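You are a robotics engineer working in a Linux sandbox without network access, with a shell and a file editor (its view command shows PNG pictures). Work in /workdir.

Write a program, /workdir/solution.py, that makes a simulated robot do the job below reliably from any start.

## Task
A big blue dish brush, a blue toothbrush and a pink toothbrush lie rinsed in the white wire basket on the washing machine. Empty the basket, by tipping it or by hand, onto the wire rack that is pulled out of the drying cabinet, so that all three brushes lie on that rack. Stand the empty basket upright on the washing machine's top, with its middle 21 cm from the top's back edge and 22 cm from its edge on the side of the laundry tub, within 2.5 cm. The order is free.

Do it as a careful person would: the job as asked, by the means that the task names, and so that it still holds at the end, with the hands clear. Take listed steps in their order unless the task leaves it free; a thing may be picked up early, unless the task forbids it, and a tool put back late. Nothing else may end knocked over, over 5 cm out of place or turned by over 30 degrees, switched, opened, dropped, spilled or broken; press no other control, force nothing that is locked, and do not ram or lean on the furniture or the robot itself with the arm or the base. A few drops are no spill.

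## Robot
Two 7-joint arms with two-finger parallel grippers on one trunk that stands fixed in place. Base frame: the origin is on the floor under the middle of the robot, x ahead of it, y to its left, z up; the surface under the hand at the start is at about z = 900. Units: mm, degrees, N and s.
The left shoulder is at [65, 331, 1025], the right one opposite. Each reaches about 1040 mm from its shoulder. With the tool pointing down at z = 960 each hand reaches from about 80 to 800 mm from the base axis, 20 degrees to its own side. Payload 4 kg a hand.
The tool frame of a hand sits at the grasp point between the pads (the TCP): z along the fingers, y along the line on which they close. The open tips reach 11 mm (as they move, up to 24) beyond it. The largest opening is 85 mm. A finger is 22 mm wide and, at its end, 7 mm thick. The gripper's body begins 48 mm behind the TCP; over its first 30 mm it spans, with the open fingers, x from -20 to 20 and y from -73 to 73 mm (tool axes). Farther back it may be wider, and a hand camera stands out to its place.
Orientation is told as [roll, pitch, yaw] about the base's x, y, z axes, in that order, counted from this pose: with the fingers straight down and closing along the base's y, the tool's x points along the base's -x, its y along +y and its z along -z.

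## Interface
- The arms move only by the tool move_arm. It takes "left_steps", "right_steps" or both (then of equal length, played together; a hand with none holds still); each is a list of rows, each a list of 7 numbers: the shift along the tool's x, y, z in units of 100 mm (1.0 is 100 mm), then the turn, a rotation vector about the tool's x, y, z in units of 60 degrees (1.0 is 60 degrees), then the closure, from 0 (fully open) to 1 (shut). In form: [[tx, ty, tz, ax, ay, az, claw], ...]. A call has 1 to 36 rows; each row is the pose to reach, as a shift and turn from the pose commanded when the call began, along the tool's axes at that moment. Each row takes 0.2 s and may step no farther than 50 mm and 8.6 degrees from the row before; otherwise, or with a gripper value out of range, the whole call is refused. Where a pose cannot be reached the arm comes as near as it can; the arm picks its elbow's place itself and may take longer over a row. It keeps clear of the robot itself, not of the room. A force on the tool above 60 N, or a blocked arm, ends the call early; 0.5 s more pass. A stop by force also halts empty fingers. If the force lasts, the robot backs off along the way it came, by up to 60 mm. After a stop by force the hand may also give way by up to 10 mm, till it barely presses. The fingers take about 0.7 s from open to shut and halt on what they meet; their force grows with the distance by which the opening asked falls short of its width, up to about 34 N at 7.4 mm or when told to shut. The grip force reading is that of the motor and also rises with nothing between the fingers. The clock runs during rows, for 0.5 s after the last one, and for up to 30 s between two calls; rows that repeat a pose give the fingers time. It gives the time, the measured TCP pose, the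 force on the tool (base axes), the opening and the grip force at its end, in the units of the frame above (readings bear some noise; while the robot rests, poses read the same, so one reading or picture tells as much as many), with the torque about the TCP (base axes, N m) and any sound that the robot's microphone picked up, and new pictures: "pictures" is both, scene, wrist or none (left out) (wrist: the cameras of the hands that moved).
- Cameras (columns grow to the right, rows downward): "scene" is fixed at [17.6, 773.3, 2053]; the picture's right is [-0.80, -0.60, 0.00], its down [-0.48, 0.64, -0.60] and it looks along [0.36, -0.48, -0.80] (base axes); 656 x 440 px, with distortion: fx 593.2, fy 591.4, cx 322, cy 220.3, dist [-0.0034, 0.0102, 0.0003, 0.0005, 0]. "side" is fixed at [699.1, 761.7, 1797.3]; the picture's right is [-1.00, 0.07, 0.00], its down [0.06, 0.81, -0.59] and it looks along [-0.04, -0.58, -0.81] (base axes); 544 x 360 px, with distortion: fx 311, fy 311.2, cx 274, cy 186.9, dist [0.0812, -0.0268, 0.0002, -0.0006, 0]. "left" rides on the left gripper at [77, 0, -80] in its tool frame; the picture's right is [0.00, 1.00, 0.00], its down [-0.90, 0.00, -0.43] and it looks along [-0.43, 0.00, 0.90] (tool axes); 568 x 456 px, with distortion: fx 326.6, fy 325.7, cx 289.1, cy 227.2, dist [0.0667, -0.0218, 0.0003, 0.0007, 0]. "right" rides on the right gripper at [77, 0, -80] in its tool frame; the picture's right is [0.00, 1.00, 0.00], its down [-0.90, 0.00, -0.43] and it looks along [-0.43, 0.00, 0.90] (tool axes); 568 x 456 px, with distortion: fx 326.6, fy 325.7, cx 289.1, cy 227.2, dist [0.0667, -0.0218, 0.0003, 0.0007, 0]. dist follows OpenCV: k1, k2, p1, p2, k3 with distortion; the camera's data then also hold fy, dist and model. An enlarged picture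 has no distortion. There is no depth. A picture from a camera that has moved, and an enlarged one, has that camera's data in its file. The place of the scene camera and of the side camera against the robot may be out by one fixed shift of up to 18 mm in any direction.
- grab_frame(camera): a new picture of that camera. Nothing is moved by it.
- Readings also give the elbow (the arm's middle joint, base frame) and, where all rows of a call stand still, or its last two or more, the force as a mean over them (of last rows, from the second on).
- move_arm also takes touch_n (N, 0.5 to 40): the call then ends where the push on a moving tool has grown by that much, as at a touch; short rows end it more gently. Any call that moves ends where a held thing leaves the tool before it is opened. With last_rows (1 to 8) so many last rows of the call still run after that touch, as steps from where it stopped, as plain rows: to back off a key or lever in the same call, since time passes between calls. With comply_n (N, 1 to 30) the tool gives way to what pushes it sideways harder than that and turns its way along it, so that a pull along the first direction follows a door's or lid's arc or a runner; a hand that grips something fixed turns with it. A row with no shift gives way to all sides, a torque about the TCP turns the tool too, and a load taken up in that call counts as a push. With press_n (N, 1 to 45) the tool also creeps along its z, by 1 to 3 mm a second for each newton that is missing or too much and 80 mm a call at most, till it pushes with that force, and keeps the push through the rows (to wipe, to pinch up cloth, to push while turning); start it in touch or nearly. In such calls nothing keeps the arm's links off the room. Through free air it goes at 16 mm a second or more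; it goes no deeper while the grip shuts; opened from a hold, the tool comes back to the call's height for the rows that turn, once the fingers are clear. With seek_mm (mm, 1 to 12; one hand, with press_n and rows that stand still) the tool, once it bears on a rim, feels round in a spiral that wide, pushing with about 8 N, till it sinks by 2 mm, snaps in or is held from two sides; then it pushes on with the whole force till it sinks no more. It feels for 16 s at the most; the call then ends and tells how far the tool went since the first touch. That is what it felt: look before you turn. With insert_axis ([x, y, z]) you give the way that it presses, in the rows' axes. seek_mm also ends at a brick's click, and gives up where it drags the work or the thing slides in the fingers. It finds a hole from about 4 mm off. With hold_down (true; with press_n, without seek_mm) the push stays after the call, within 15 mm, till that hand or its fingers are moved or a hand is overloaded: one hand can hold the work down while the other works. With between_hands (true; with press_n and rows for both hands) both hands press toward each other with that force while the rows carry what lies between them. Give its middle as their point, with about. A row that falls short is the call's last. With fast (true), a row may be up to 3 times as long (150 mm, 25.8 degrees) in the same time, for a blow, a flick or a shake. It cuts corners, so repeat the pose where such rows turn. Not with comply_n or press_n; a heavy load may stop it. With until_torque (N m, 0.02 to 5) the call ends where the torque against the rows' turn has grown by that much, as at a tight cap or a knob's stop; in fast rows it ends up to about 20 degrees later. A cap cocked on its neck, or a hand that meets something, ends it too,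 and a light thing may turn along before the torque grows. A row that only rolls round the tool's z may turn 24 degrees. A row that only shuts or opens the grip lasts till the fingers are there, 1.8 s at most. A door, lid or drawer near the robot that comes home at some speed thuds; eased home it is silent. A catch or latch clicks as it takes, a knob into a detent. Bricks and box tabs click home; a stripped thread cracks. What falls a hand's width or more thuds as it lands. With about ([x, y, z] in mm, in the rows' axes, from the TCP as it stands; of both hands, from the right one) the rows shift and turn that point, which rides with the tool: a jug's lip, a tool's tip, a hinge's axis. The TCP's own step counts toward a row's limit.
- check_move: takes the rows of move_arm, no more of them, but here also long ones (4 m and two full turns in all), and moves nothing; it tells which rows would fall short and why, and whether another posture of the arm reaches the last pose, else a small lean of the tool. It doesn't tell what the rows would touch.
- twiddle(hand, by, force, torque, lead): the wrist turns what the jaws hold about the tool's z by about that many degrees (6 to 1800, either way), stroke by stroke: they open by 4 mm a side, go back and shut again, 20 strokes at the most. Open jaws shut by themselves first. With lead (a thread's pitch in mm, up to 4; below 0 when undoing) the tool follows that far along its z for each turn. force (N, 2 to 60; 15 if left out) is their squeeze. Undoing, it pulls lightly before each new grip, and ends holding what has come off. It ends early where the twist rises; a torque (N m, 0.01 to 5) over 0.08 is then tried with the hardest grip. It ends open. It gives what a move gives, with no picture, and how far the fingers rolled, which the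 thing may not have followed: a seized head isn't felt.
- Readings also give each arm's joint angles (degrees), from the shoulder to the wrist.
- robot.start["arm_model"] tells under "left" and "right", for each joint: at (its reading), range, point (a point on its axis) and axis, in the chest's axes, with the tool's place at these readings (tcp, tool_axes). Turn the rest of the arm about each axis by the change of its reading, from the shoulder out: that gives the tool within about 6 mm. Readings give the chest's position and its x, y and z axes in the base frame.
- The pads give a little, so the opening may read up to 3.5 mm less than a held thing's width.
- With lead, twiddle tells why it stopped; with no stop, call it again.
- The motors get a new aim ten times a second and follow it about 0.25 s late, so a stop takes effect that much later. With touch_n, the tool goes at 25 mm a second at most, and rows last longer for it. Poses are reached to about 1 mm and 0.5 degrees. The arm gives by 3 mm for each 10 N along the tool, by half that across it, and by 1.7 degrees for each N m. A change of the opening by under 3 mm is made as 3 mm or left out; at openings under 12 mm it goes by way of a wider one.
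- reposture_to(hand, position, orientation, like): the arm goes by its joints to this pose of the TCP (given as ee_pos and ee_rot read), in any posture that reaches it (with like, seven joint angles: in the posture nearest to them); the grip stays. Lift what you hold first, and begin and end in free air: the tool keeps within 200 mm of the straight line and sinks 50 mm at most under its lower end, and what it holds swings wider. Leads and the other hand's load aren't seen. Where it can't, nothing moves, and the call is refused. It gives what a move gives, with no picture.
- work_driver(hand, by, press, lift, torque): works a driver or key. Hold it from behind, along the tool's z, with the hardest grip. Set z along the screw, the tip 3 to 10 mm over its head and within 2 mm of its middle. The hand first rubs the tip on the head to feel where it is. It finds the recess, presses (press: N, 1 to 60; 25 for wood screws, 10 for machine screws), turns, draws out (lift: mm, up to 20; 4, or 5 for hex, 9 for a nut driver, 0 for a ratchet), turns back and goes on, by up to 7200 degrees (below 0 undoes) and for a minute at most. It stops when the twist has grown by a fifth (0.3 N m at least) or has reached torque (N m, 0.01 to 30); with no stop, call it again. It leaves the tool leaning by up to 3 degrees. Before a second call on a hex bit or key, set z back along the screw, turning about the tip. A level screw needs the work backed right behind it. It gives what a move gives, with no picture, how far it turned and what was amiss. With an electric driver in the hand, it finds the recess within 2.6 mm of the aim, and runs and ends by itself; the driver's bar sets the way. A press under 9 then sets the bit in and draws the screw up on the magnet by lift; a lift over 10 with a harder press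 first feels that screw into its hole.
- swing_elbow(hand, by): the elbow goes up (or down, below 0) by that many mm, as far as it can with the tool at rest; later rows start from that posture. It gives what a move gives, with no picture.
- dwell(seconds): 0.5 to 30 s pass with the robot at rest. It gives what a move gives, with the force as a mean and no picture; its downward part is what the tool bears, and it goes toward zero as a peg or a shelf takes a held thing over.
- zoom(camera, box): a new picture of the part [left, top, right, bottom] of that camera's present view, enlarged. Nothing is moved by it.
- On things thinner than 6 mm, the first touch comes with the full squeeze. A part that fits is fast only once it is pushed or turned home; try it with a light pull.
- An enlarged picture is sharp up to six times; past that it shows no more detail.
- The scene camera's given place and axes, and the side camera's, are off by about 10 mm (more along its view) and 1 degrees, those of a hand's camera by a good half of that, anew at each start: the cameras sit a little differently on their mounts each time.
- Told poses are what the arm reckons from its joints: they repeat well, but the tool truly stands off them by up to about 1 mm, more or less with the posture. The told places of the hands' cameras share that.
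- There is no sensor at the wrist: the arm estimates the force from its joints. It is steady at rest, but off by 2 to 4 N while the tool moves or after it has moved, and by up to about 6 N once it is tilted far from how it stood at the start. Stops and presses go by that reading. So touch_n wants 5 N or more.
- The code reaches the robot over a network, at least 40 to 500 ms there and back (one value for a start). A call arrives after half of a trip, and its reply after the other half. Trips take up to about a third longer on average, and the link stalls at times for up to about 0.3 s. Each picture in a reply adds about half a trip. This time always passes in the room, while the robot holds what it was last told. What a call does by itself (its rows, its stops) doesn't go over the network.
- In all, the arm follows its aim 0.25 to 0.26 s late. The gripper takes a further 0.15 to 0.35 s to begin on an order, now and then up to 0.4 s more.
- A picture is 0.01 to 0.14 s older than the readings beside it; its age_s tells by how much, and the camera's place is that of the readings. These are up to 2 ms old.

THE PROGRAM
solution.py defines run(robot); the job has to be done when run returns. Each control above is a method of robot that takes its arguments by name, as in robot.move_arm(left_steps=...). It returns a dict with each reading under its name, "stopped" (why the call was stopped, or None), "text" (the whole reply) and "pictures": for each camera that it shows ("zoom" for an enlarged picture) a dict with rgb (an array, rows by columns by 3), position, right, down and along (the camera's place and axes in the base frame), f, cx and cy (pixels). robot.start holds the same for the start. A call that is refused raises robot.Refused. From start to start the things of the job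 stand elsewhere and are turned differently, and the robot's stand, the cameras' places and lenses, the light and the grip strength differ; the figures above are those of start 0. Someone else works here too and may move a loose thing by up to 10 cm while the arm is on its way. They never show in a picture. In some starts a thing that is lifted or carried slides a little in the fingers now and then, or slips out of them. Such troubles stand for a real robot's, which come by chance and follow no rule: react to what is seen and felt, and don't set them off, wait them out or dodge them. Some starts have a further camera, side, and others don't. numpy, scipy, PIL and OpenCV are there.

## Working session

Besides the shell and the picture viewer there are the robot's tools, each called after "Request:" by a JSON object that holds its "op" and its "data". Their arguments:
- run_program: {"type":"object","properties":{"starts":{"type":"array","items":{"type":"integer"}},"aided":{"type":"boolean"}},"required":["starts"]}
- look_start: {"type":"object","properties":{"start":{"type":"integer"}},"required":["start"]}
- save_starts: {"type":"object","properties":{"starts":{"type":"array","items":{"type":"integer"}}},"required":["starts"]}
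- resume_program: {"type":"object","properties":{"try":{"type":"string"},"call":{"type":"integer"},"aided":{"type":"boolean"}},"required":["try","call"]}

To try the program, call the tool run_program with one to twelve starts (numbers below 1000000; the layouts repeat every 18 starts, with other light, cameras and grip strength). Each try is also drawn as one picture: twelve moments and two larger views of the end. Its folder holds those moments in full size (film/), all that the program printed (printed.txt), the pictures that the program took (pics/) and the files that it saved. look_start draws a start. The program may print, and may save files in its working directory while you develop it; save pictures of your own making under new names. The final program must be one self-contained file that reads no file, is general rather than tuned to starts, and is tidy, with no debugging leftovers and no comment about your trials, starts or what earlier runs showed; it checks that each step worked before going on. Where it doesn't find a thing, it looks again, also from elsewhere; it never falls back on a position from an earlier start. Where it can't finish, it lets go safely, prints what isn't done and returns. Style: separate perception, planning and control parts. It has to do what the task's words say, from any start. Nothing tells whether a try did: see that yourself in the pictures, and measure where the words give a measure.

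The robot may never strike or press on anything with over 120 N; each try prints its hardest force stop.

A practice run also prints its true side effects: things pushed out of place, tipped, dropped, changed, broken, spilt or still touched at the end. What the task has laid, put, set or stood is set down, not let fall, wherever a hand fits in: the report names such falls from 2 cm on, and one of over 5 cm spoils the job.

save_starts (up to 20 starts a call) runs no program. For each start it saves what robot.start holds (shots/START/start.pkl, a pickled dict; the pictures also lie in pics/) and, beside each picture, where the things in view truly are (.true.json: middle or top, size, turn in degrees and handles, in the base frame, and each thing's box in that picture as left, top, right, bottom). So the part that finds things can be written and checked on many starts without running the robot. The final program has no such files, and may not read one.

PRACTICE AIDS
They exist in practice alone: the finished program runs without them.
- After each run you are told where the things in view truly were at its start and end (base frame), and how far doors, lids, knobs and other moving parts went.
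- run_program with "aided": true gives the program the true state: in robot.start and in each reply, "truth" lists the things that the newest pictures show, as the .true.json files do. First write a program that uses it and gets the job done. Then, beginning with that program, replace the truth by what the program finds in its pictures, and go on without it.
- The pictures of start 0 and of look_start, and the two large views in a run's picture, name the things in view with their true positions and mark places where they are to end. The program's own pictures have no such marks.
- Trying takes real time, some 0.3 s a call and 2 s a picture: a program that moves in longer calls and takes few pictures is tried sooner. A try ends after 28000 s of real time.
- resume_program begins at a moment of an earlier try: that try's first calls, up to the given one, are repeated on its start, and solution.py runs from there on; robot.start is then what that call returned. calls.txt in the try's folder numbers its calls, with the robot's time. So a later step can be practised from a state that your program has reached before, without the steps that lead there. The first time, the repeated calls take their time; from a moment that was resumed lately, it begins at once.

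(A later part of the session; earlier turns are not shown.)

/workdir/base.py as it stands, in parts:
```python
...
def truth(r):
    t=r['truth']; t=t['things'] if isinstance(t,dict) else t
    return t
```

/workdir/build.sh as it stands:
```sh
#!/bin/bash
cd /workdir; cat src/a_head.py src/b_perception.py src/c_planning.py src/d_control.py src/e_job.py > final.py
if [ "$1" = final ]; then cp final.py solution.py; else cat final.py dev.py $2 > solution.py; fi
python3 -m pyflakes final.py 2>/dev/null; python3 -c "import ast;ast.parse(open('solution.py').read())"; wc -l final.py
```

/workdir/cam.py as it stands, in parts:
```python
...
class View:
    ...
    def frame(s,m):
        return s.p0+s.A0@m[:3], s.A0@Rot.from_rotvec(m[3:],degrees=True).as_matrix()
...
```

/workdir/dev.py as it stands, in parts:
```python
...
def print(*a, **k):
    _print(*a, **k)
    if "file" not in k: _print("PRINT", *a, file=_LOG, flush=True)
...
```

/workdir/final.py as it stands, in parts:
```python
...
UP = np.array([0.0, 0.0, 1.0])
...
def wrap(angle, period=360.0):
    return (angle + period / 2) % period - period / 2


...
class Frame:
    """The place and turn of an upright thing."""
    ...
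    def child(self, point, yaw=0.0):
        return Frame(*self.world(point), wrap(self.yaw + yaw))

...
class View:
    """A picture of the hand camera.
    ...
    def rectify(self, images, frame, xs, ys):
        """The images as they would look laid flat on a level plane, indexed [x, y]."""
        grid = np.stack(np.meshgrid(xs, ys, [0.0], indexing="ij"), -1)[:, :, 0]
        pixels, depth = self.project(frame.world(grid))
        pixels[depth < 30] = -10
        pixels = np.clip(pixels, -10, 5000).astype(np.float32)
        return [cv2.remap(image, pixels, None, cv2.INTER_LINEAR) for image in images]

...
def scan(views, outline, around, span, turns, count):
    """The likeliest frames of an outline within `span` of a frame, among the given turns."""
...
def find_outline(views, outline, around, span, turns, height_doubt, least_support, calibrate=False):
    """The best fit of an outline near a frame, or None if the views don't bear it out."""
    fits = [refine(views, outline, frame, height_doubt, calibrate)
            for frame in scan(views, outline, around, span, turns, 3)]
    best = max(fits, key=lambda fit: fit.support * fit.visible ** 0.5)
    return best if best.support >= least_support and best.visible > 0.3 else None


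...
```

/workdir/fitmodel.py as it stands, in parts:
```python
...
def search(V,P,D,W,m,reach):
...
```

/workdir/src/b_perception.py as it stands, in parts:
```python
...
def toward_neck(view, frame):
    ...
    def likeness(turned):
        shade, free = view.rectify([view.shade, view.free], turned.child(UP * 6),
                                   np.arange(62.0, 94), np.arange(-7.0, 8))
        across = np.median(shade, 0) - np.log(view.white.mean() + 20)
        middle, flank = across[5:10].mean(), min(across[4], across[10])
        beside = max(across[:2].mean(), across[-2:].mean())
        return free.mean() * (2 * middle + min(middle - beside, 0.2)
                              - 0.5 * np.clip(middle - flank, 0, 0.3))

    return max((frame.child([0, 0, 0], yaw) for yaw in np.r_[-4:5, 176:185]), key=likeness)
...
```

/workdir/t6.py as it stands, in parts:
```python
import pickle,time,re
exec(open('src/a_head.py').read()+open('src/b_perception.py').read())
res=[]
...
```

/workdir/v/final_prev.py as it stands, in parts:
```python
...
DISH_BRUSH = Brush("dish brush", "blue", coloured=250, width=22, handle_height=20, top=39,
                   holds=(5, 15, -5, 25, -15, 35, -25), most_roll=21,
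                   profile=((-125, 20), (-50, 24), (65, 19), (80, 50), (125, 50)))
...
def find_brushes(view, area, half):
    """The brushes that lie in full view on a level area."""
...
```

View /workdir/v/a.png

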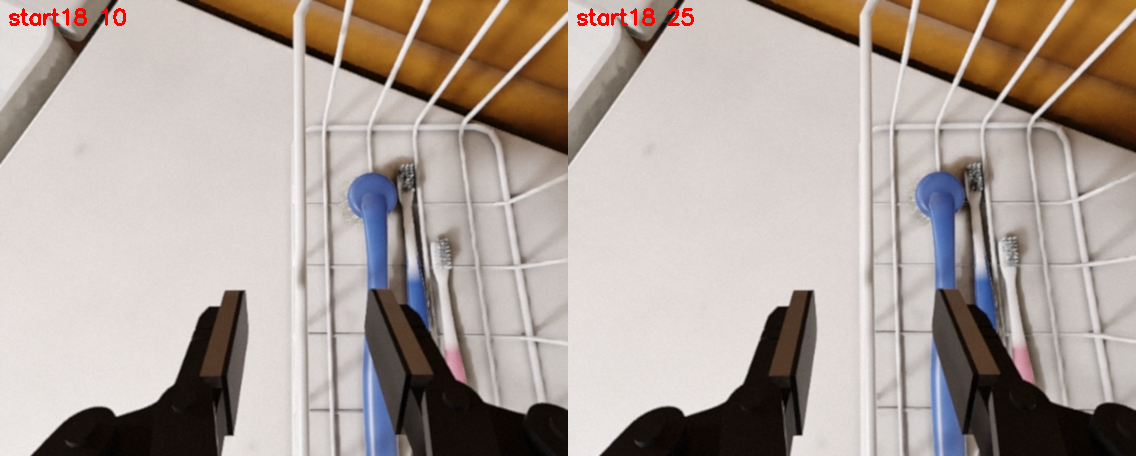

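```bash
cd /workdir; python3 - <<'E'
s=open('src/b_perception.py').read()
a="for frame in scan(views, outline, around, span, turns, 3)]"
assert a in s
s=s.replace(a,"for frame in [around, *scan(views, outline, around, span, turns, 3)]]")
open('src/b_perception.py','w').write(s)
E
./build.sh dev; cat t6.py; python3 - <<'E'
import pickle,numpy as np,cv2
exec(open('final.py').read())
V=pickle.load(open('runs/025_start18/views.pkl','rb'))
off=np.array([-6.0,-1.7,5.9,.4,.3,.2])
v=View(V[8]['pic'],V[8]['width'],off)
fr=Frame(902,186,856,25.5)
im=v.rectify([v.rgb],fr.child(UP*6),np.arange(-150,150,.33),np.arange(-60,60,.33))[0]
im=np.ascontiguousarray(im.transpose(1,0,2)[::-1]).astype(np.uint8)
full=v.rgb.astype(np.uint8)
H=max(im.shape[0],full.shape[0]); out=np.zeros((H,im.shape[1]+full.shape[1],3),np.uint8); out[:full.shape[0],:full.shape[1]]=full; out[:im.shape[0],full.shape[1]:]=im
cv2.imwrite('v/b.png',out[...,::-1])
for yaw in (0,180):
    t=fr.child([0,0,0],yaw)
    sh,free=v.rectify([v.shade,v.free],t.child(UP*6),np.arange(62.,94),np.arange(-7.,8))
    print(yaw,(np.median(sh,0)-np.log(v.white.mean()+20)).round(2),free.mean())
E
```

```text
1347 final.py
import pickle,time,re
exec(open('src/a_head.py').read()+open('src/b_perception.py').read())
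res=[]
def ev(tag,view,area,truth):
    f=find_brushes(view,area,np.array([330,330]))
    for b,l in f.items():
        if b is DISH_BRUSH: continue
        t=truth[b] if isinstance(truth,dict) else truth
        res.append((abs(wrap(l.frame.yaw-t)),tag,b.name,np.log(view.white.mean()+20)))
for s in (1,3,7,9,10,11):
    L=pickle.load(open(f'runs/006_start{s}/log.pkl','rb')); P={l['tag']:l for l in L}
    for k in ('B0','S1'): ev(f'{s}{k}',View(P[k]['pic'],85),Frame(750,300,856,0),0)
for run,last in (('007_start18',20),('010_start18',21),('010_start19',99),('010_start20',18),('010_start21',18),('010_start22',21),('010_start23',99)):
    V=pickle.load(open(f'runs/{run}/views.pkl','rb'))
    for i,v in enumerate(V[:last+1]):
        if v['width']<80 or i<4: continue
        view=View(v['pic'],85); rack=view.told_at[1]<30
        ev(f'{run}:{i}',view,Frame(420,-285,901,0) if rack else Frame(750,300,856,0),-90 if rack else 0)
V=pickle.load(open('runs/010_start21/views.pkl','rb'))
for i in (21,23,26,28,31,36):
    ev(f'21:{i}',View(V[i]['pic'],85),Frame(420,-285,901,0),{PINK_BRUSH:90 if i in(21,23,31) else -90,BLUE_BRUSH:-90})
res.sort(reverse=True); print(len(res)); [print(r) for r in res[:8]]; print(min(r[3] for r in res),max(r[3] for r in res))
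0 [-1.15 -1.2  -1.25 -1.13 -0.81 -0.49 -0.33 -0.27 -0.28 -0.29 -0.3  -0.35
 -0.44 -0.67 -0.85] 1.0
180 [-0.14 -0.14 -0.13 -0.12 -0.11 -0.12 -0.11 -0.11 -0.11 -0.11 -0.11 -0.12
 -0.13 -0.15 -0.17] 1.0
```

View /workdir/v/b.png

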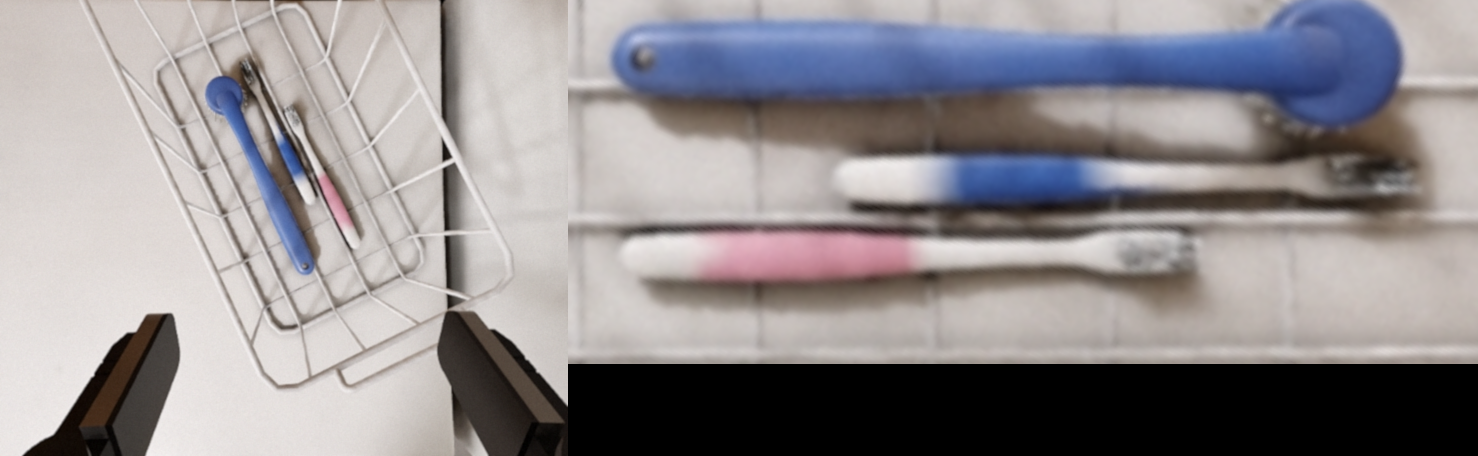

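```bash
cd /workdir; cat > t12.py <<'E'
import pickle,re,glob,os
exec(open('final.py').read())
D=[]
for f in sorted(glob.glob('runs/0*/dev.txt')):
    run=os.path.dirname(f)
    if not re.search(r'/(010|017|024|025|02[6-9]|03\d)_',run) or run.endswith('017_start35'): continue
    L=open(f).read().splitlines(); V=pickle.load(open(run+'/views.pkl','rb')); off=None
    for l in L:
        if 'find_outline R [' in l: off=np.array(eval(re.findall(r'\[[^]]*\]',l)[1]))
        if 'picture' in l: k=int(l.split()[-1])
        if 'find_brushes' in l and off is not None:
            view=None
            for name,at,yaw in re.findall(r'(pink|blue) (\[[^]]*\]) (-?[\d.]+)',l):
                at=eval(at); yaw=float(yaw); rack=at[2]>880
                ref=-90 if rack else 0
                if abs(wrap(yaw-ref))>90: yaw+=180
                view=view or View(V[k]['pic'],V[k]['width'],off)
                fr=Frame(*at,wrap(yaw))
                rgb,sh,free=view.rectify([view.rgb,view.shade,view.free],fr.child(UP*6),np.arange(-145.,146),np.arange(-22.,23))
                D.append(dict(tag=f'{run[5:]}:{k}:{name}',rgb=rgb,shade=sh-np.log(view.white.mean()+20),free=free,rack=rack,frame=fr,run=run,k=k,off=off))
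print(len(D)); pickle.dump([{k:(v if k!='frame' else (v.x,v.y,v.z,v.yaw)) for k,v in d.items()} for d in D],open('v/tb.pkl','wb'))
E
python3 t12.py; cat > t13.py <<'E'
import pickle,numpy as np,cv2
D=pickle.load(open('v/tb.pkl','rb'))
def strip(d,sign,yaw,x0,x1,h):
    xs,ys=np.meshgrid(np.arange(x0,x1),np.arange(-h,h+1),indexing='ij'); a=np.radians(yaw)
    X=sign*(xs*np.cos(a)-ys*np.sin(a))+145; Y=sign*(xs*np.sin(a)+ys*np.cos(a))+22
    g=lambda im:cv2.remap(im.astype(np.float32),Y.astype(np.float32),X.astype(np.float32),cv2.INTER_LINEAR)
    return g(d['shade']),g(d['free'])
def feats(d,sign,yaw):
    sh,fr=strip(d,sign,yaw,62,94,7); ac=np.median(sh,0)
    middle,flank=ac[5:10].mean(),min(ac[4],ac[10]); beside=max(ac[:2].mean(),ac[-2:].mean())
    hs,hf=strip(d,sign,yaw,102,128,4)
    tex=np.median(abs(hs[2:]-hs[:-2]).mean(1))
    return dict(middle=middle,flank=flank,beside=beside,low=min(ac[:2].mean(),ac[-2:].mean()),tex=tex,free=fr.mean(),hf=hf.mean())
F=[[[feats(d,s,y) for y in range(-4,5)] for s in (1,-1)] for d in D]
def ev(name,f):
    m=np.array([max(map(f,a))-max(map(f,b)) for a,b in F]); o=np.argsort(m)
    print(name,'errors',(m<0).sum(),'/',len(m),'median %.2f'%np.median(m),[(D[i]['tag'],round(float(m[i]),2)) for i in o[:9]]); return o
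old=lambda f:f['free']*(2*f['middle']+min(f['middle']-f['beside'],.2)-.5*np.clip(f['middle']-f['flank'],0,.3))
if __name__=='__main__':
    o=ev('old',old)
    ev('tex',lambda f:f['tex'])
    ev('contrast',lambda f:f['middle']-f['beside'])
    ev('flank',lambda f:f['flank']-f['beside'])
    tiles=[]
    for i in o[:24]:
        t=np.ascontiguousarray(cv2.resize(D[i]['rgb'].transpose(1,0,2),None,fx=1.6,fy=1.6)).astype(np.uint8); cv2.putText(t,D[i]['tag'],(2,10),0,.4,(255,0,0)); tiles.append(t)
    cv2.imwrite('v/b.png',np.vstack([np.hstack(tiles[i:i+3]) for i in range(0,24,3)])[...,::-1])
E
python3 t13.py
```

```text
305
old errors 26 / 305 median 0.25 [('010_start21:41:pink', -2.57), ('010_start21:28:pink', -2.45), ('010_start21:36:pink', -2.42), ('010_start21:38:pink', -2.3), ('010_start21:26:pink', -2.27), ('010_start21:33:pink', -2.22), ('010_start21:31:pink', -2.16), ('010_start21:43:pink', -2.09), ('010_start21:23:pink', -1.87)]
tex errors 92 / 305 median 0.03 [('010_start23:8:pink', -0.23), ('010_start23:5:pink', -0.21), ('010_start20:5:pink', -0.14), ('010_start20:9:pink', -0.13), ('017_start29:9:pink', -0.12), ('025_start18:26:pink', -0.12), ('010_start21:21:pink', -0.12), ('017_start27:9:pink', -0.12), ('010_start21:31:pink', -0.11)]
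contrast errors 38 / 305 median 0.23 [('010_start21:41:pink', -1.23), ('010_start21:28:pink', -1.19), ('010_start21:36:pink', -1.13), ('010_start21:38:pink', -1.09), ('010_start21:18:pink', -1.09), ('010_start21:46:pink', -1.08), ('010_start21:26:pink', -1.07), ('010_start21:33:pink', -1.07), ('010_start21:31:pink', -1.03)]
flank errors 53 / 305 median 0.12 [('010_start21:41:pink', -1.04), ('010_start18:25:pink', -0.76), ('010_start20:21:pink', -0.6), ('010_start18:31:pink', -0.6), ('010_start20:27:pink', -0.57), ('010_start21:26:pink', -0.51), ('010_start21:28:pink', -0.43), ('010_start21:33:pink', -0.42), ('010_start21:46:pink', -0.41)]
```

View /workdir/v/b.png

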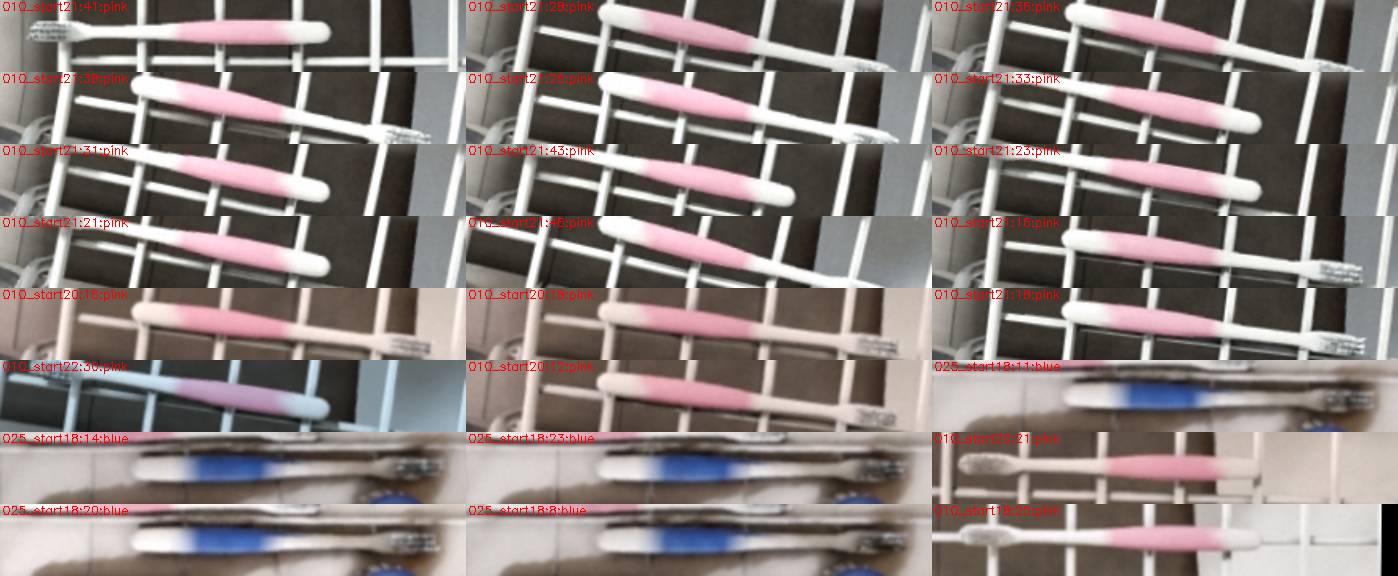

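```bash
cd /workdir; cat > t14.py <<'E'
import pickle,numpy as np,itertools
import t13
from t13 import *
keep=[i for i,d in enumerate(D) if not (d['tag'].startswith('010') and d['rack'])]
D[:]=[D[i] for i in keep]; F[:]=[F[i] for i in keep]
ev('old',old)
A={k:np.array([[[f[k] for f in side] for side in pair] for pair in F]) for k in F[0][0][0]}
rack=np.array([d['rack'] for d in D])
res=[]
for wm,cap,wf,wl,capl,wt in itertools.product((0,.3,.6,1,1.5,2),(.2,.35,.5,1),(0,.25,.5,1),(0,.3,.6,1),(.3,.6,1),(0,1,2,4)):
    s=wm*A['middle']+np.minimum(A['middle']-A['beside'],cap)-wf*np.clip(A['middle']-A['flank'],0,.3)+wl*np.minimum(A['middle']-A['low'],capl)+wt*np.minimum(A['tex'],.1)
    m=s[:,0].max(1)-s[:,1].max(1)
    res.append((np.sort(m)[:4].mean()/np.median(m[~rack]),(m<0).sum(),m.min().round(2),wm,cap,wf,wl,capl,wt))
res.sort(reverse=True)
for r in res[:8]: print(r)
print(); 
for r in [r for r in res if r[-1]==0][:6]: print(r)
print()
for r in [r for r in res if r[-1]==0 and r[6]==0][:12:3]: print(r)
E
python3 t14.py
```

```text
old errors 6 / 229 median 0.22 [('025_start18:11:blue', -0.38), ('025_start18:14:blue', -0.3), ('025_start18:23:blue', -0.3), ('025_start18:20:blue', -0.29), ('025_start18:8:blue', -0.28), ('025_start18:17:blue', -0.23), ('017_start30:12:blue', 0.02), ('017_start30:16:blue', 0.03), ('017_start30:8:blue', 0.04)]
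(np.float32(0.6172367), np.int64(0), np.float32(0.34), 2, 1, 0, 0.3, 0.6, 1)
(np.float32(0.6125723), np.int64(0), np.float32(0.34), 1.5, 0.35, 0, 0.3, 1, 1)
(np.float32(0.6125583), np.int64(0), np.float32(0.3), 1.5, 0.5, 0, 0.3, 0.6, 1)
(np.float32(0.6081851), np.int64(0), np.float32(0.26), 1.5, 0.5, 0, 0.3, 0.3, 1)
(np.float32(0.6015276), np.int64(0), np.float32(0.34), 1.5, 0.5, 0, 0.3, 1, 1)
(np.float32(0.6015), np.int64(0), np.float32(0.3), 1.5, 1, 0, 0.3, 0.6, 1)
(np.float32(0.5985768), np.int64(0), np.float32(0.28), 1.5, 0.5, 0.25, 0.3, 0.6, 1)
(np.float32(0.59691405), np.int64(0), np.float32(0.38), 1.5, 0.35, 0, 0.6, 0.6, 2)

(np.float32(0.56170124), np.int64(0), np.float32(0.4), 2, 1, 0, 0.6, 1, 0)
(np.float32(0.56136966), np.int64(0), np.float32(0.4), 2, 0.5, 0, 0.6, 1, 0)
(np.float32(0.55215853), np.int64(0), np.float32(0.29), 1.5, 0.5, 0, 0.3, 1, 0)
(np.float32(0.54299587), np.int64(0), np.float32(0.37), 1.5, 0.35, 0, 0.6, 1, 0)
(np.float32(0.54280645), np.int64(0), np.float32(0.52), 2, 0.35, 0, 1, 1, 0)
(np.float32(0.54087996), np.int64(0), np.float32(0.38), 2, 1, 0.25, 0.6, 1, 0)

(np.float32(0.3130768), np.int64(0), np.float32(0.09), 1, 0.35, 0, 0, 1, 0)
(np.float32(0.30670238), np.int64(0), np.float32(0.09), 1, 0.5, 0, 0, 1, 0)
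(np.float32(0.29757234), np.int64(0), np.float32(0.09), 1, 1, 0, 0, 1, 0)
(np.float32(0.2850454), np.int64(0), np.float32(0.09), 1.5, 0.5, 0, 0, 1, 0)
```

```bash
cd /workdir; cat > t15.py <<'E'
import numpy as np
from t13 import *
# relabel the 010 rack sightings by hand-checked rule: search a wider turn and drop those laid reversed
keep=[i for i,d in enumerate(D) if not (d['tag'].startswith('010') and d['rack'])]
D[:]=[D[i] for i in keep]; F[:]=[F[i] for i in keep]
for w,cap,wf in((.8,1,.25),(.8,1,.5),(.8,.6,.5),(.7,.8,.5),(1,.6,.5),(1,.5,1),(1,.8,1)):
    ev(f'{w} {cap} {wf}',lambda f:f['free']*(2*f['middle']+w*(min(f['middle']-f['beside'],cap)+min(f['middle']-f['low'],cap))-wf*np.clip(f['middle']-f['flank'],0,.3)))
E
python3 t15.py | cut -c1-230
python3 - <<'E'
s=open('src/b_perception.py').read()
a='''        beside = max(across[:2].mean(), across[-2:].mean())
        return free.mean() * (2 * middle + min(middle - beside, 0.2)
                              - 0.5 * np.clip(middle - flank, 0, 0.3))
'''
b='''        contrast = sum(min(middle - side.mean(), 0.8) for side in (across[:2], across[-2:]))
        return free.mean() * (2 * middle + 0.7 * contrast - 0.5 * np.clip(middle - flank, 0, 0.3))
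'''
assert a in s
open('src/b_perception.py','w').write(s.replace(a,b))
E
python3 t6.py
```

```text
0.8 1 0.25 errors 0 / 229 median 0.93 [('017_start30:8:blue', 0.42), ('017_start30:12:blue', 0.44), ('025_start18:30:blue', 0.46), ('025_start18:11:blue', 0.47), ('017_start34:15:blue', 0.47), ('010_start18:5:pink', 0.47), ('025_s
0.8 1 0.5 errors 0 / 229 median 0.89 [('017_start30:12:blue', 0.39), ('017_start30:8:blue', 0.4), ('025_start18:11:blue', 0.41), ('025_start18:30:blue', 0.43), ('010_start18:5:pink', 0.44), ('017_start34:15:blue', 0.45), ('017_sta
0.8 0.6 0.5 errors 0 / 229 median 0.72 [('025_start18:11:blue', 0.18), ('017_start30:8:blue', 0.27), ('017_start34:15:blue', 0.28), ('017_start34:22:blue', 0.3), ('025_start18:14:blue', 0.31), ('025_start18:23:blue', 0.32), ('025_
0.7 0.8 0.5 errors 0 / 229 median 0.76 [('025_start18:11:blue', 0.23), ('017_start34:22:blue', 0.31), ('017_start34:15:blue', 0.33), ('017_start30:12:blue', 0.35), ('017_start30:8:blue', 0.35), ('025_start18:14:blue', 0.36), ('025
1 0.6 0.5 errors 0 / 229 median 0.87 [('017_start34:15:blue', 0.27), ('017_start34:22:blue', 0.29), ('017_start30:8:blue', 0.34), ('025_start18:11:blue', 0.34), ('025_start18:46:blue', 0.36), ('025_start18:40:blue', 0.39), ('025_s
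1 0.5 1 errors 0 / 229 median 0.72 [('025_start18:11:blue', 0.09), ('017_start30:8:blue', 0.19), ('017_start34:15:blue', 0.21), ('025_start18:23:blue', 0.23), ('025_start18:30:blue', 0.25), ('025_start18:20:blue', 0.25), ('017_sta
1 0.8 1 errors 0 / 229 median 0.97 [('017_start34:22:blue', 0.27), ('017_start34:15:blue', 0.29), ('017_start30:12:blue', 0.42), ('025_start18:11:blue', 0.44), ('017_start30:8:blue', 0.45), ('025_start18:30:blue', 0.45), ('010_sta
125
(np.float64(176.26526997722158), '010_start19:15', 'pink toothbrush', np.float32(5.3963))
(np.float64(176.07347845855878), '010_start19:25', 'pink toothbrush', np.float32(5.3303))
(np.float64(175.67207720710928), '007_start18:15', 'blue toothbrush', np.float32(5.389932))
(np.float64(175.11291543657126), '010_start19:19', 'pink toothbrush', np.float32(5.3727884))
(np.float64(15.234608248902077), '007_start18:16', 'pink toothbrush', np.float32(5.56953))
(np.float64(14.58059846472463), '007_start18:12', 'pink toothbrush', np.float32(5.5825953))
(np.float64(12.60137094064467), '007_start18:19', 'pink toothbrush', np.float32(5.4212666))
(np.float64(5.0076145112904555), '010_start20:18', 'blue toothbrush', np.float32(5.333416))
5.240663 5.6064496
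```

```bash
cd /workdir; cat > t16.py <<'E'
import pickle,numpy as np
D=[d for d in pickle.load(open('v/tb.pkl','rb')) if not d['tag'].startswith('010')]
src=open('t6.py').read()
head,rest=src.split("def ev(",1); rest=rest[rest.index("for s in (1,3"):rest.index("res.sort")]
exec(head); exec(open('v/final_prev.py').read())
def ev(tag,view,area,truth):
    for b,l in find_brushes(view,area,np.array([330,330])).items():
        if b is DISH_BRUSH: continue
        t=truth[b] if isinstance(truth,dict) else truth
        fr=l.frame if abs(wrap(l.frame.yaw-t))<90 else l.frame.child([0,0,0],180)
        rgb,sh,free=view.rectify([view.rgb,view.shade,view.free],fr.child(UP*6),np.arange(-145.,146),np.arange(-22.,23))
        D.append(dict(tag=f'{tag}:{b.name[:4]}',rgb=rgb,shade=sh-np.log(view.white.mean()+20),free=free,rack=area.z>880))
exec(rest); print(len(D)); pickle.dump(D,open('v/tb.pkl','wb'))
E
python3 t16.py; cat > t17.py <<'E'
import numpy as np,itertools,cv2
from t13 import *
ev('old',old)
new=lambda f:f['free']*(2*f['middle']+.7*(min(f['middle']-f['beside'],.8)+min(f['middle']-f['low'],.8))-.5*np.clip(f['middle']-f['flank'],0,.3))
o=ev('new',new)
tiles=[]
for i in o[:9]:
    t=np.ascontiguousarray(cv2.resize(D[i]['rgb'].transpose(1,0,2),None,fx=1.6,fy=1.6)).astype(np.uint8); cv2.putText(t,D[i]['tag'],(2,10),0,.4,(255,0,0)); tiles.append(t)
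cv2.imwrite('v/b.png',np.vstack([np.hstack(tiles[i:i+3]) for i in range(0,9,3)])[...,::-1])
A={k:np.array([[[f[k] for f in side] for side in pair] for pair in F]) for k in F[0][0][0]}
rack=np.array([d['rack'] for d in D]); res=[]
for wm,cap,wf,capf,wl,capl,wt in itertools.product((.5,1,1.5,2,3),(.2,.35,.5,1),(0,.25,.5,1),(.3,1),(0,.3,.6,1),(.2,.3,.6,1),(0,1,2,4)):
    s=wm*A['middle']+np.minimum(A['middle']-A['beside'],cap)-wf*np.clip(A['middle']-A['flank'],0,capf)+wl*np.minimum(A['middle']-A['low'],capl)+wt*np.minimum(A['tex'],.1)
    m=s[:,0].max(1)-s[:,1].max(1)
    res.append((round(float(np.sort(m)[:3].mean()/np.median(m[~rack])),2),int((m<0).sum()),round(float(m.min()),2),wm,cap,wf,capf,wl,capl,wt))
res.sort(reverse=True)
for r in res[:5]: print(r)
print()
for r in [r for r in res if r[-1]==0][:6]: print(r)
E
python3 t17.py | cut -c1-330
```

```text
319
old errors 6 / 319 median 0.25 [('025_start18:11:blue', -0.38), ('025_start18:14:blue', -0.3), ('025_start18:23:blue', -0.3), ('025_start18:20:blue', -0.29), ('025_start18:8:blue', -0.28), ('025_start18:17:blue', -0.23), ('017_start30:12:blue', 0.02), ('017_start30:16:blue', 0.03), ('017_start30:8:blue', 0.04)]
new errors 4 / 319 median 0.76 [('007_start18:15:blue', -0.84), ('010_start19:15:pink', -0.12), ('010_start19:19:pink', -0.11), ('010_start19:25:pink', -0.08), ('010_start22:15:pink', 0.21), ('010_start18:21:pink', 0.23), ('025_start18:11:blue', 0.23), ('010_start18:19:pink', 0.27), ('10S1:pink', 0.28)]
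(0.26, 0, 0.04, 0.5, 0.2, 0.5, 1, 0, 1, 1)
(0.26, 0, 0.04, 0.5, 0.2, 0.5, 1, 0, 0.6, 1)
(0.26, 0, 0.04, 0.5, 0.2, 0.5, 1, 0, 0.3, 1)
(0.26, 0, 0.04, 0.5, 0.2, 0.5, 1, 0, 0.2, 1)
(0.22, 1, -0.03, 1, 0.35, 1, 1, 0.6, 0.3, 2)

(0.07, 1, -0.18, 1, 0.35, 1, 1, 0.3, 1, 0)
(0.04, 1, -0.04, 0.5, 0.2, 1, 1, 0.3, 1, 0)
(0.04, 1, -0.26, 1, 0.2, 1, 1, 0.6, 1, 0)
(0.03, 1, -0.4, 1.5, 0.35, 1, 1, 0.6, 1, 0)
(0.02, 1, -0.21, 1, 0.2, 0.5, 1, 0.3, 1, 0)
(0.02, 1, -0.55, 1.5, 0.2, 1, 1, 1, 1, 0)
```

View /workdir/v/b.png

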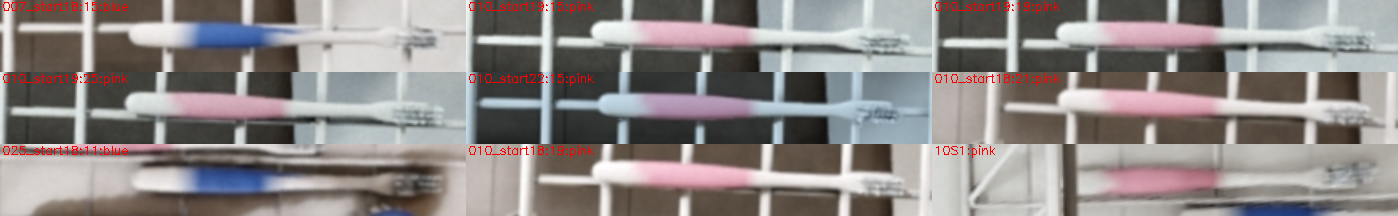

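```bash
cd /workdir; cat > t18.py <<'E'
import numpy as np,itertools
from t13 import *
A={k:np.array([[[f[k] for f in side] for side in pair] for pair in F]) for k in F[0][0][0]}
rack=np.array([d['rack'] for d in D]); res=[]
for wm,cap,wf,capf,wt in itertools.product((.5,.75,1,1.25,1.5,2,3),(.2,.3,.4,.5,.7,1),(0,.5,.75,1,1.5,2),(.3,.6,1,3),(0,2,4)):
    s=wm*A['middle']+np.minimum(A['middle']-A['beside'],cap)+np.minimum(A['middle']-A['low'],cap)-wf*np.clip(A['middle']-A['flank'],0,capf)+wt*np.minimum(A['tex'],.1)
    m=s[:,0].max(1)-s[:,1].max(1); med=np.median(m[~rack])
    res.append((int((m[rack]<0).sum()),-round(float(m[~rack].min()/med),2),round(float(np.sort(m[rack])[1]/med),2),wm,cap,wf,capf,wt))
for wt in (0,2,4):
  for n in (0,1,2):
    print(wt,sorted(r for r in res if r[0]==n and r[-1]==wt)[:3])
E
python3 t18.py
```

```text
0 [(0, 0.5, 0.18, 1.5, 0.4, 2, 0.6, 0), (0, 0.5, 0.18, 1.5, 0.4, 2, 1, 0), (0, 0.5, 0.18, 1.5, 0.4, 2, 3, 0)]
0 [(1, -0.44, 0.12, 1.25, 0.7, 1.5, 0.6, 0), (1, -0.44, 0.12, 1.25, 0.7, 1.5, 1, 0), (1, -0.44, 0.12, 1.25, 0.7, 1.5, 3, 0)]
0 [(2, -0.48, -0.01, 1.5, 0.7, 1, 0.6, 0), (2, -0.48, -0.01, 1.5, 0.7, 1, 1, 0), (2, -0.48, -0.01, 1.5, 0.7, 1, 3, 0)]
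2 [(0, -0.22, 0.24, 1, 0.4, 2, 0.6, 2), (0, -0.22, 0.24, 1, 0.4, 2, 1, 2), (0, -0.22, 0.24, 1, 0.4, 2, 3, 2)]
2 [(1, -0.48, 0.05, 2, 0.5, 0.5, 0.3, 2), (1, -0.48, 0.15, 2, 0.5, 0.5, 0.6, 2), (1, -0.48, 0.15, 2, 0.5, 0.5, 1, 2)]
2 [(2, -0.5, -0.04, 2, 0.5, 0, 0.3, 2), (2, -0.5, -0.04, 2, 0.5, 0, 0.6, 2), (2, -0.5, -0.04, 2, 0.5, 0, 1, 2)]
4 [(0, -0.13, 0.46, 2, 0.4, 2, 0.3, 4), (0, -0.13, 0.65, 2, 0.4, 2, 0.6, 4), (0, -0.13, 0.65, 2, 0.4, 2, 1, 4)]
4 [(1, -0.41, 0.11, 2, 0.4, 0, 0.3, 4), (1, -0.41, 0.11, 2, 0.4, 0, 0.6, 4), (1, -0.41, 0.11, 2, 0.4, 0, 1, 4)]
4 [(2, -0.37, -0.01, 2, 0.5, 0, 0.3, 4), (2, -0.37, -0.01, 2, 0.5, 0, 0.6, 4), (2, -0.37, -0.01, 2, 0.5, 0, 1, 4)]
```

```bash
cd /workdir; python3 - <<'E'
s=open('src/b_perception.py').read()
a='''        contrast = sum(min(middle - side.mean(), 0.8) for side in (across[:2], across[-2:]))
        return free.mean() * (2 * middle + 0.7 * contrast - 0.5 * np.clip(middle - flank, 0, 0.3))
'''
b='''        contrast = sum(min(middle - side.mean(), 0.7) for side in (across[:2], across[-2:]))
        return free.mean() * (1.25 * middle + contrast - 1.5 * max(middle - flank, 0))
'''
assert a in s
open('src/b_perception.py','w').write(s.replace(a,b))
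E
python3 t6.py | head -5; ./build.sh dev
```

```text
125
(np.float64(175.67207720710928), '007_start18:15', 'blue toothbrush', np.float32(5.389932))
(np.float64(15.234608248902077), '007_start18:16', 'pink toothbrush', np.float32(5.56953))
(np.float64(14.58059846472463), '007_start18:12', 'pink toothbrush', np.float32(5.5825953))
(np.float64(12.60137094064467), '007_start18:19', 'pink toothbrush', np.float32(5.4212666))
1346 final.py
```

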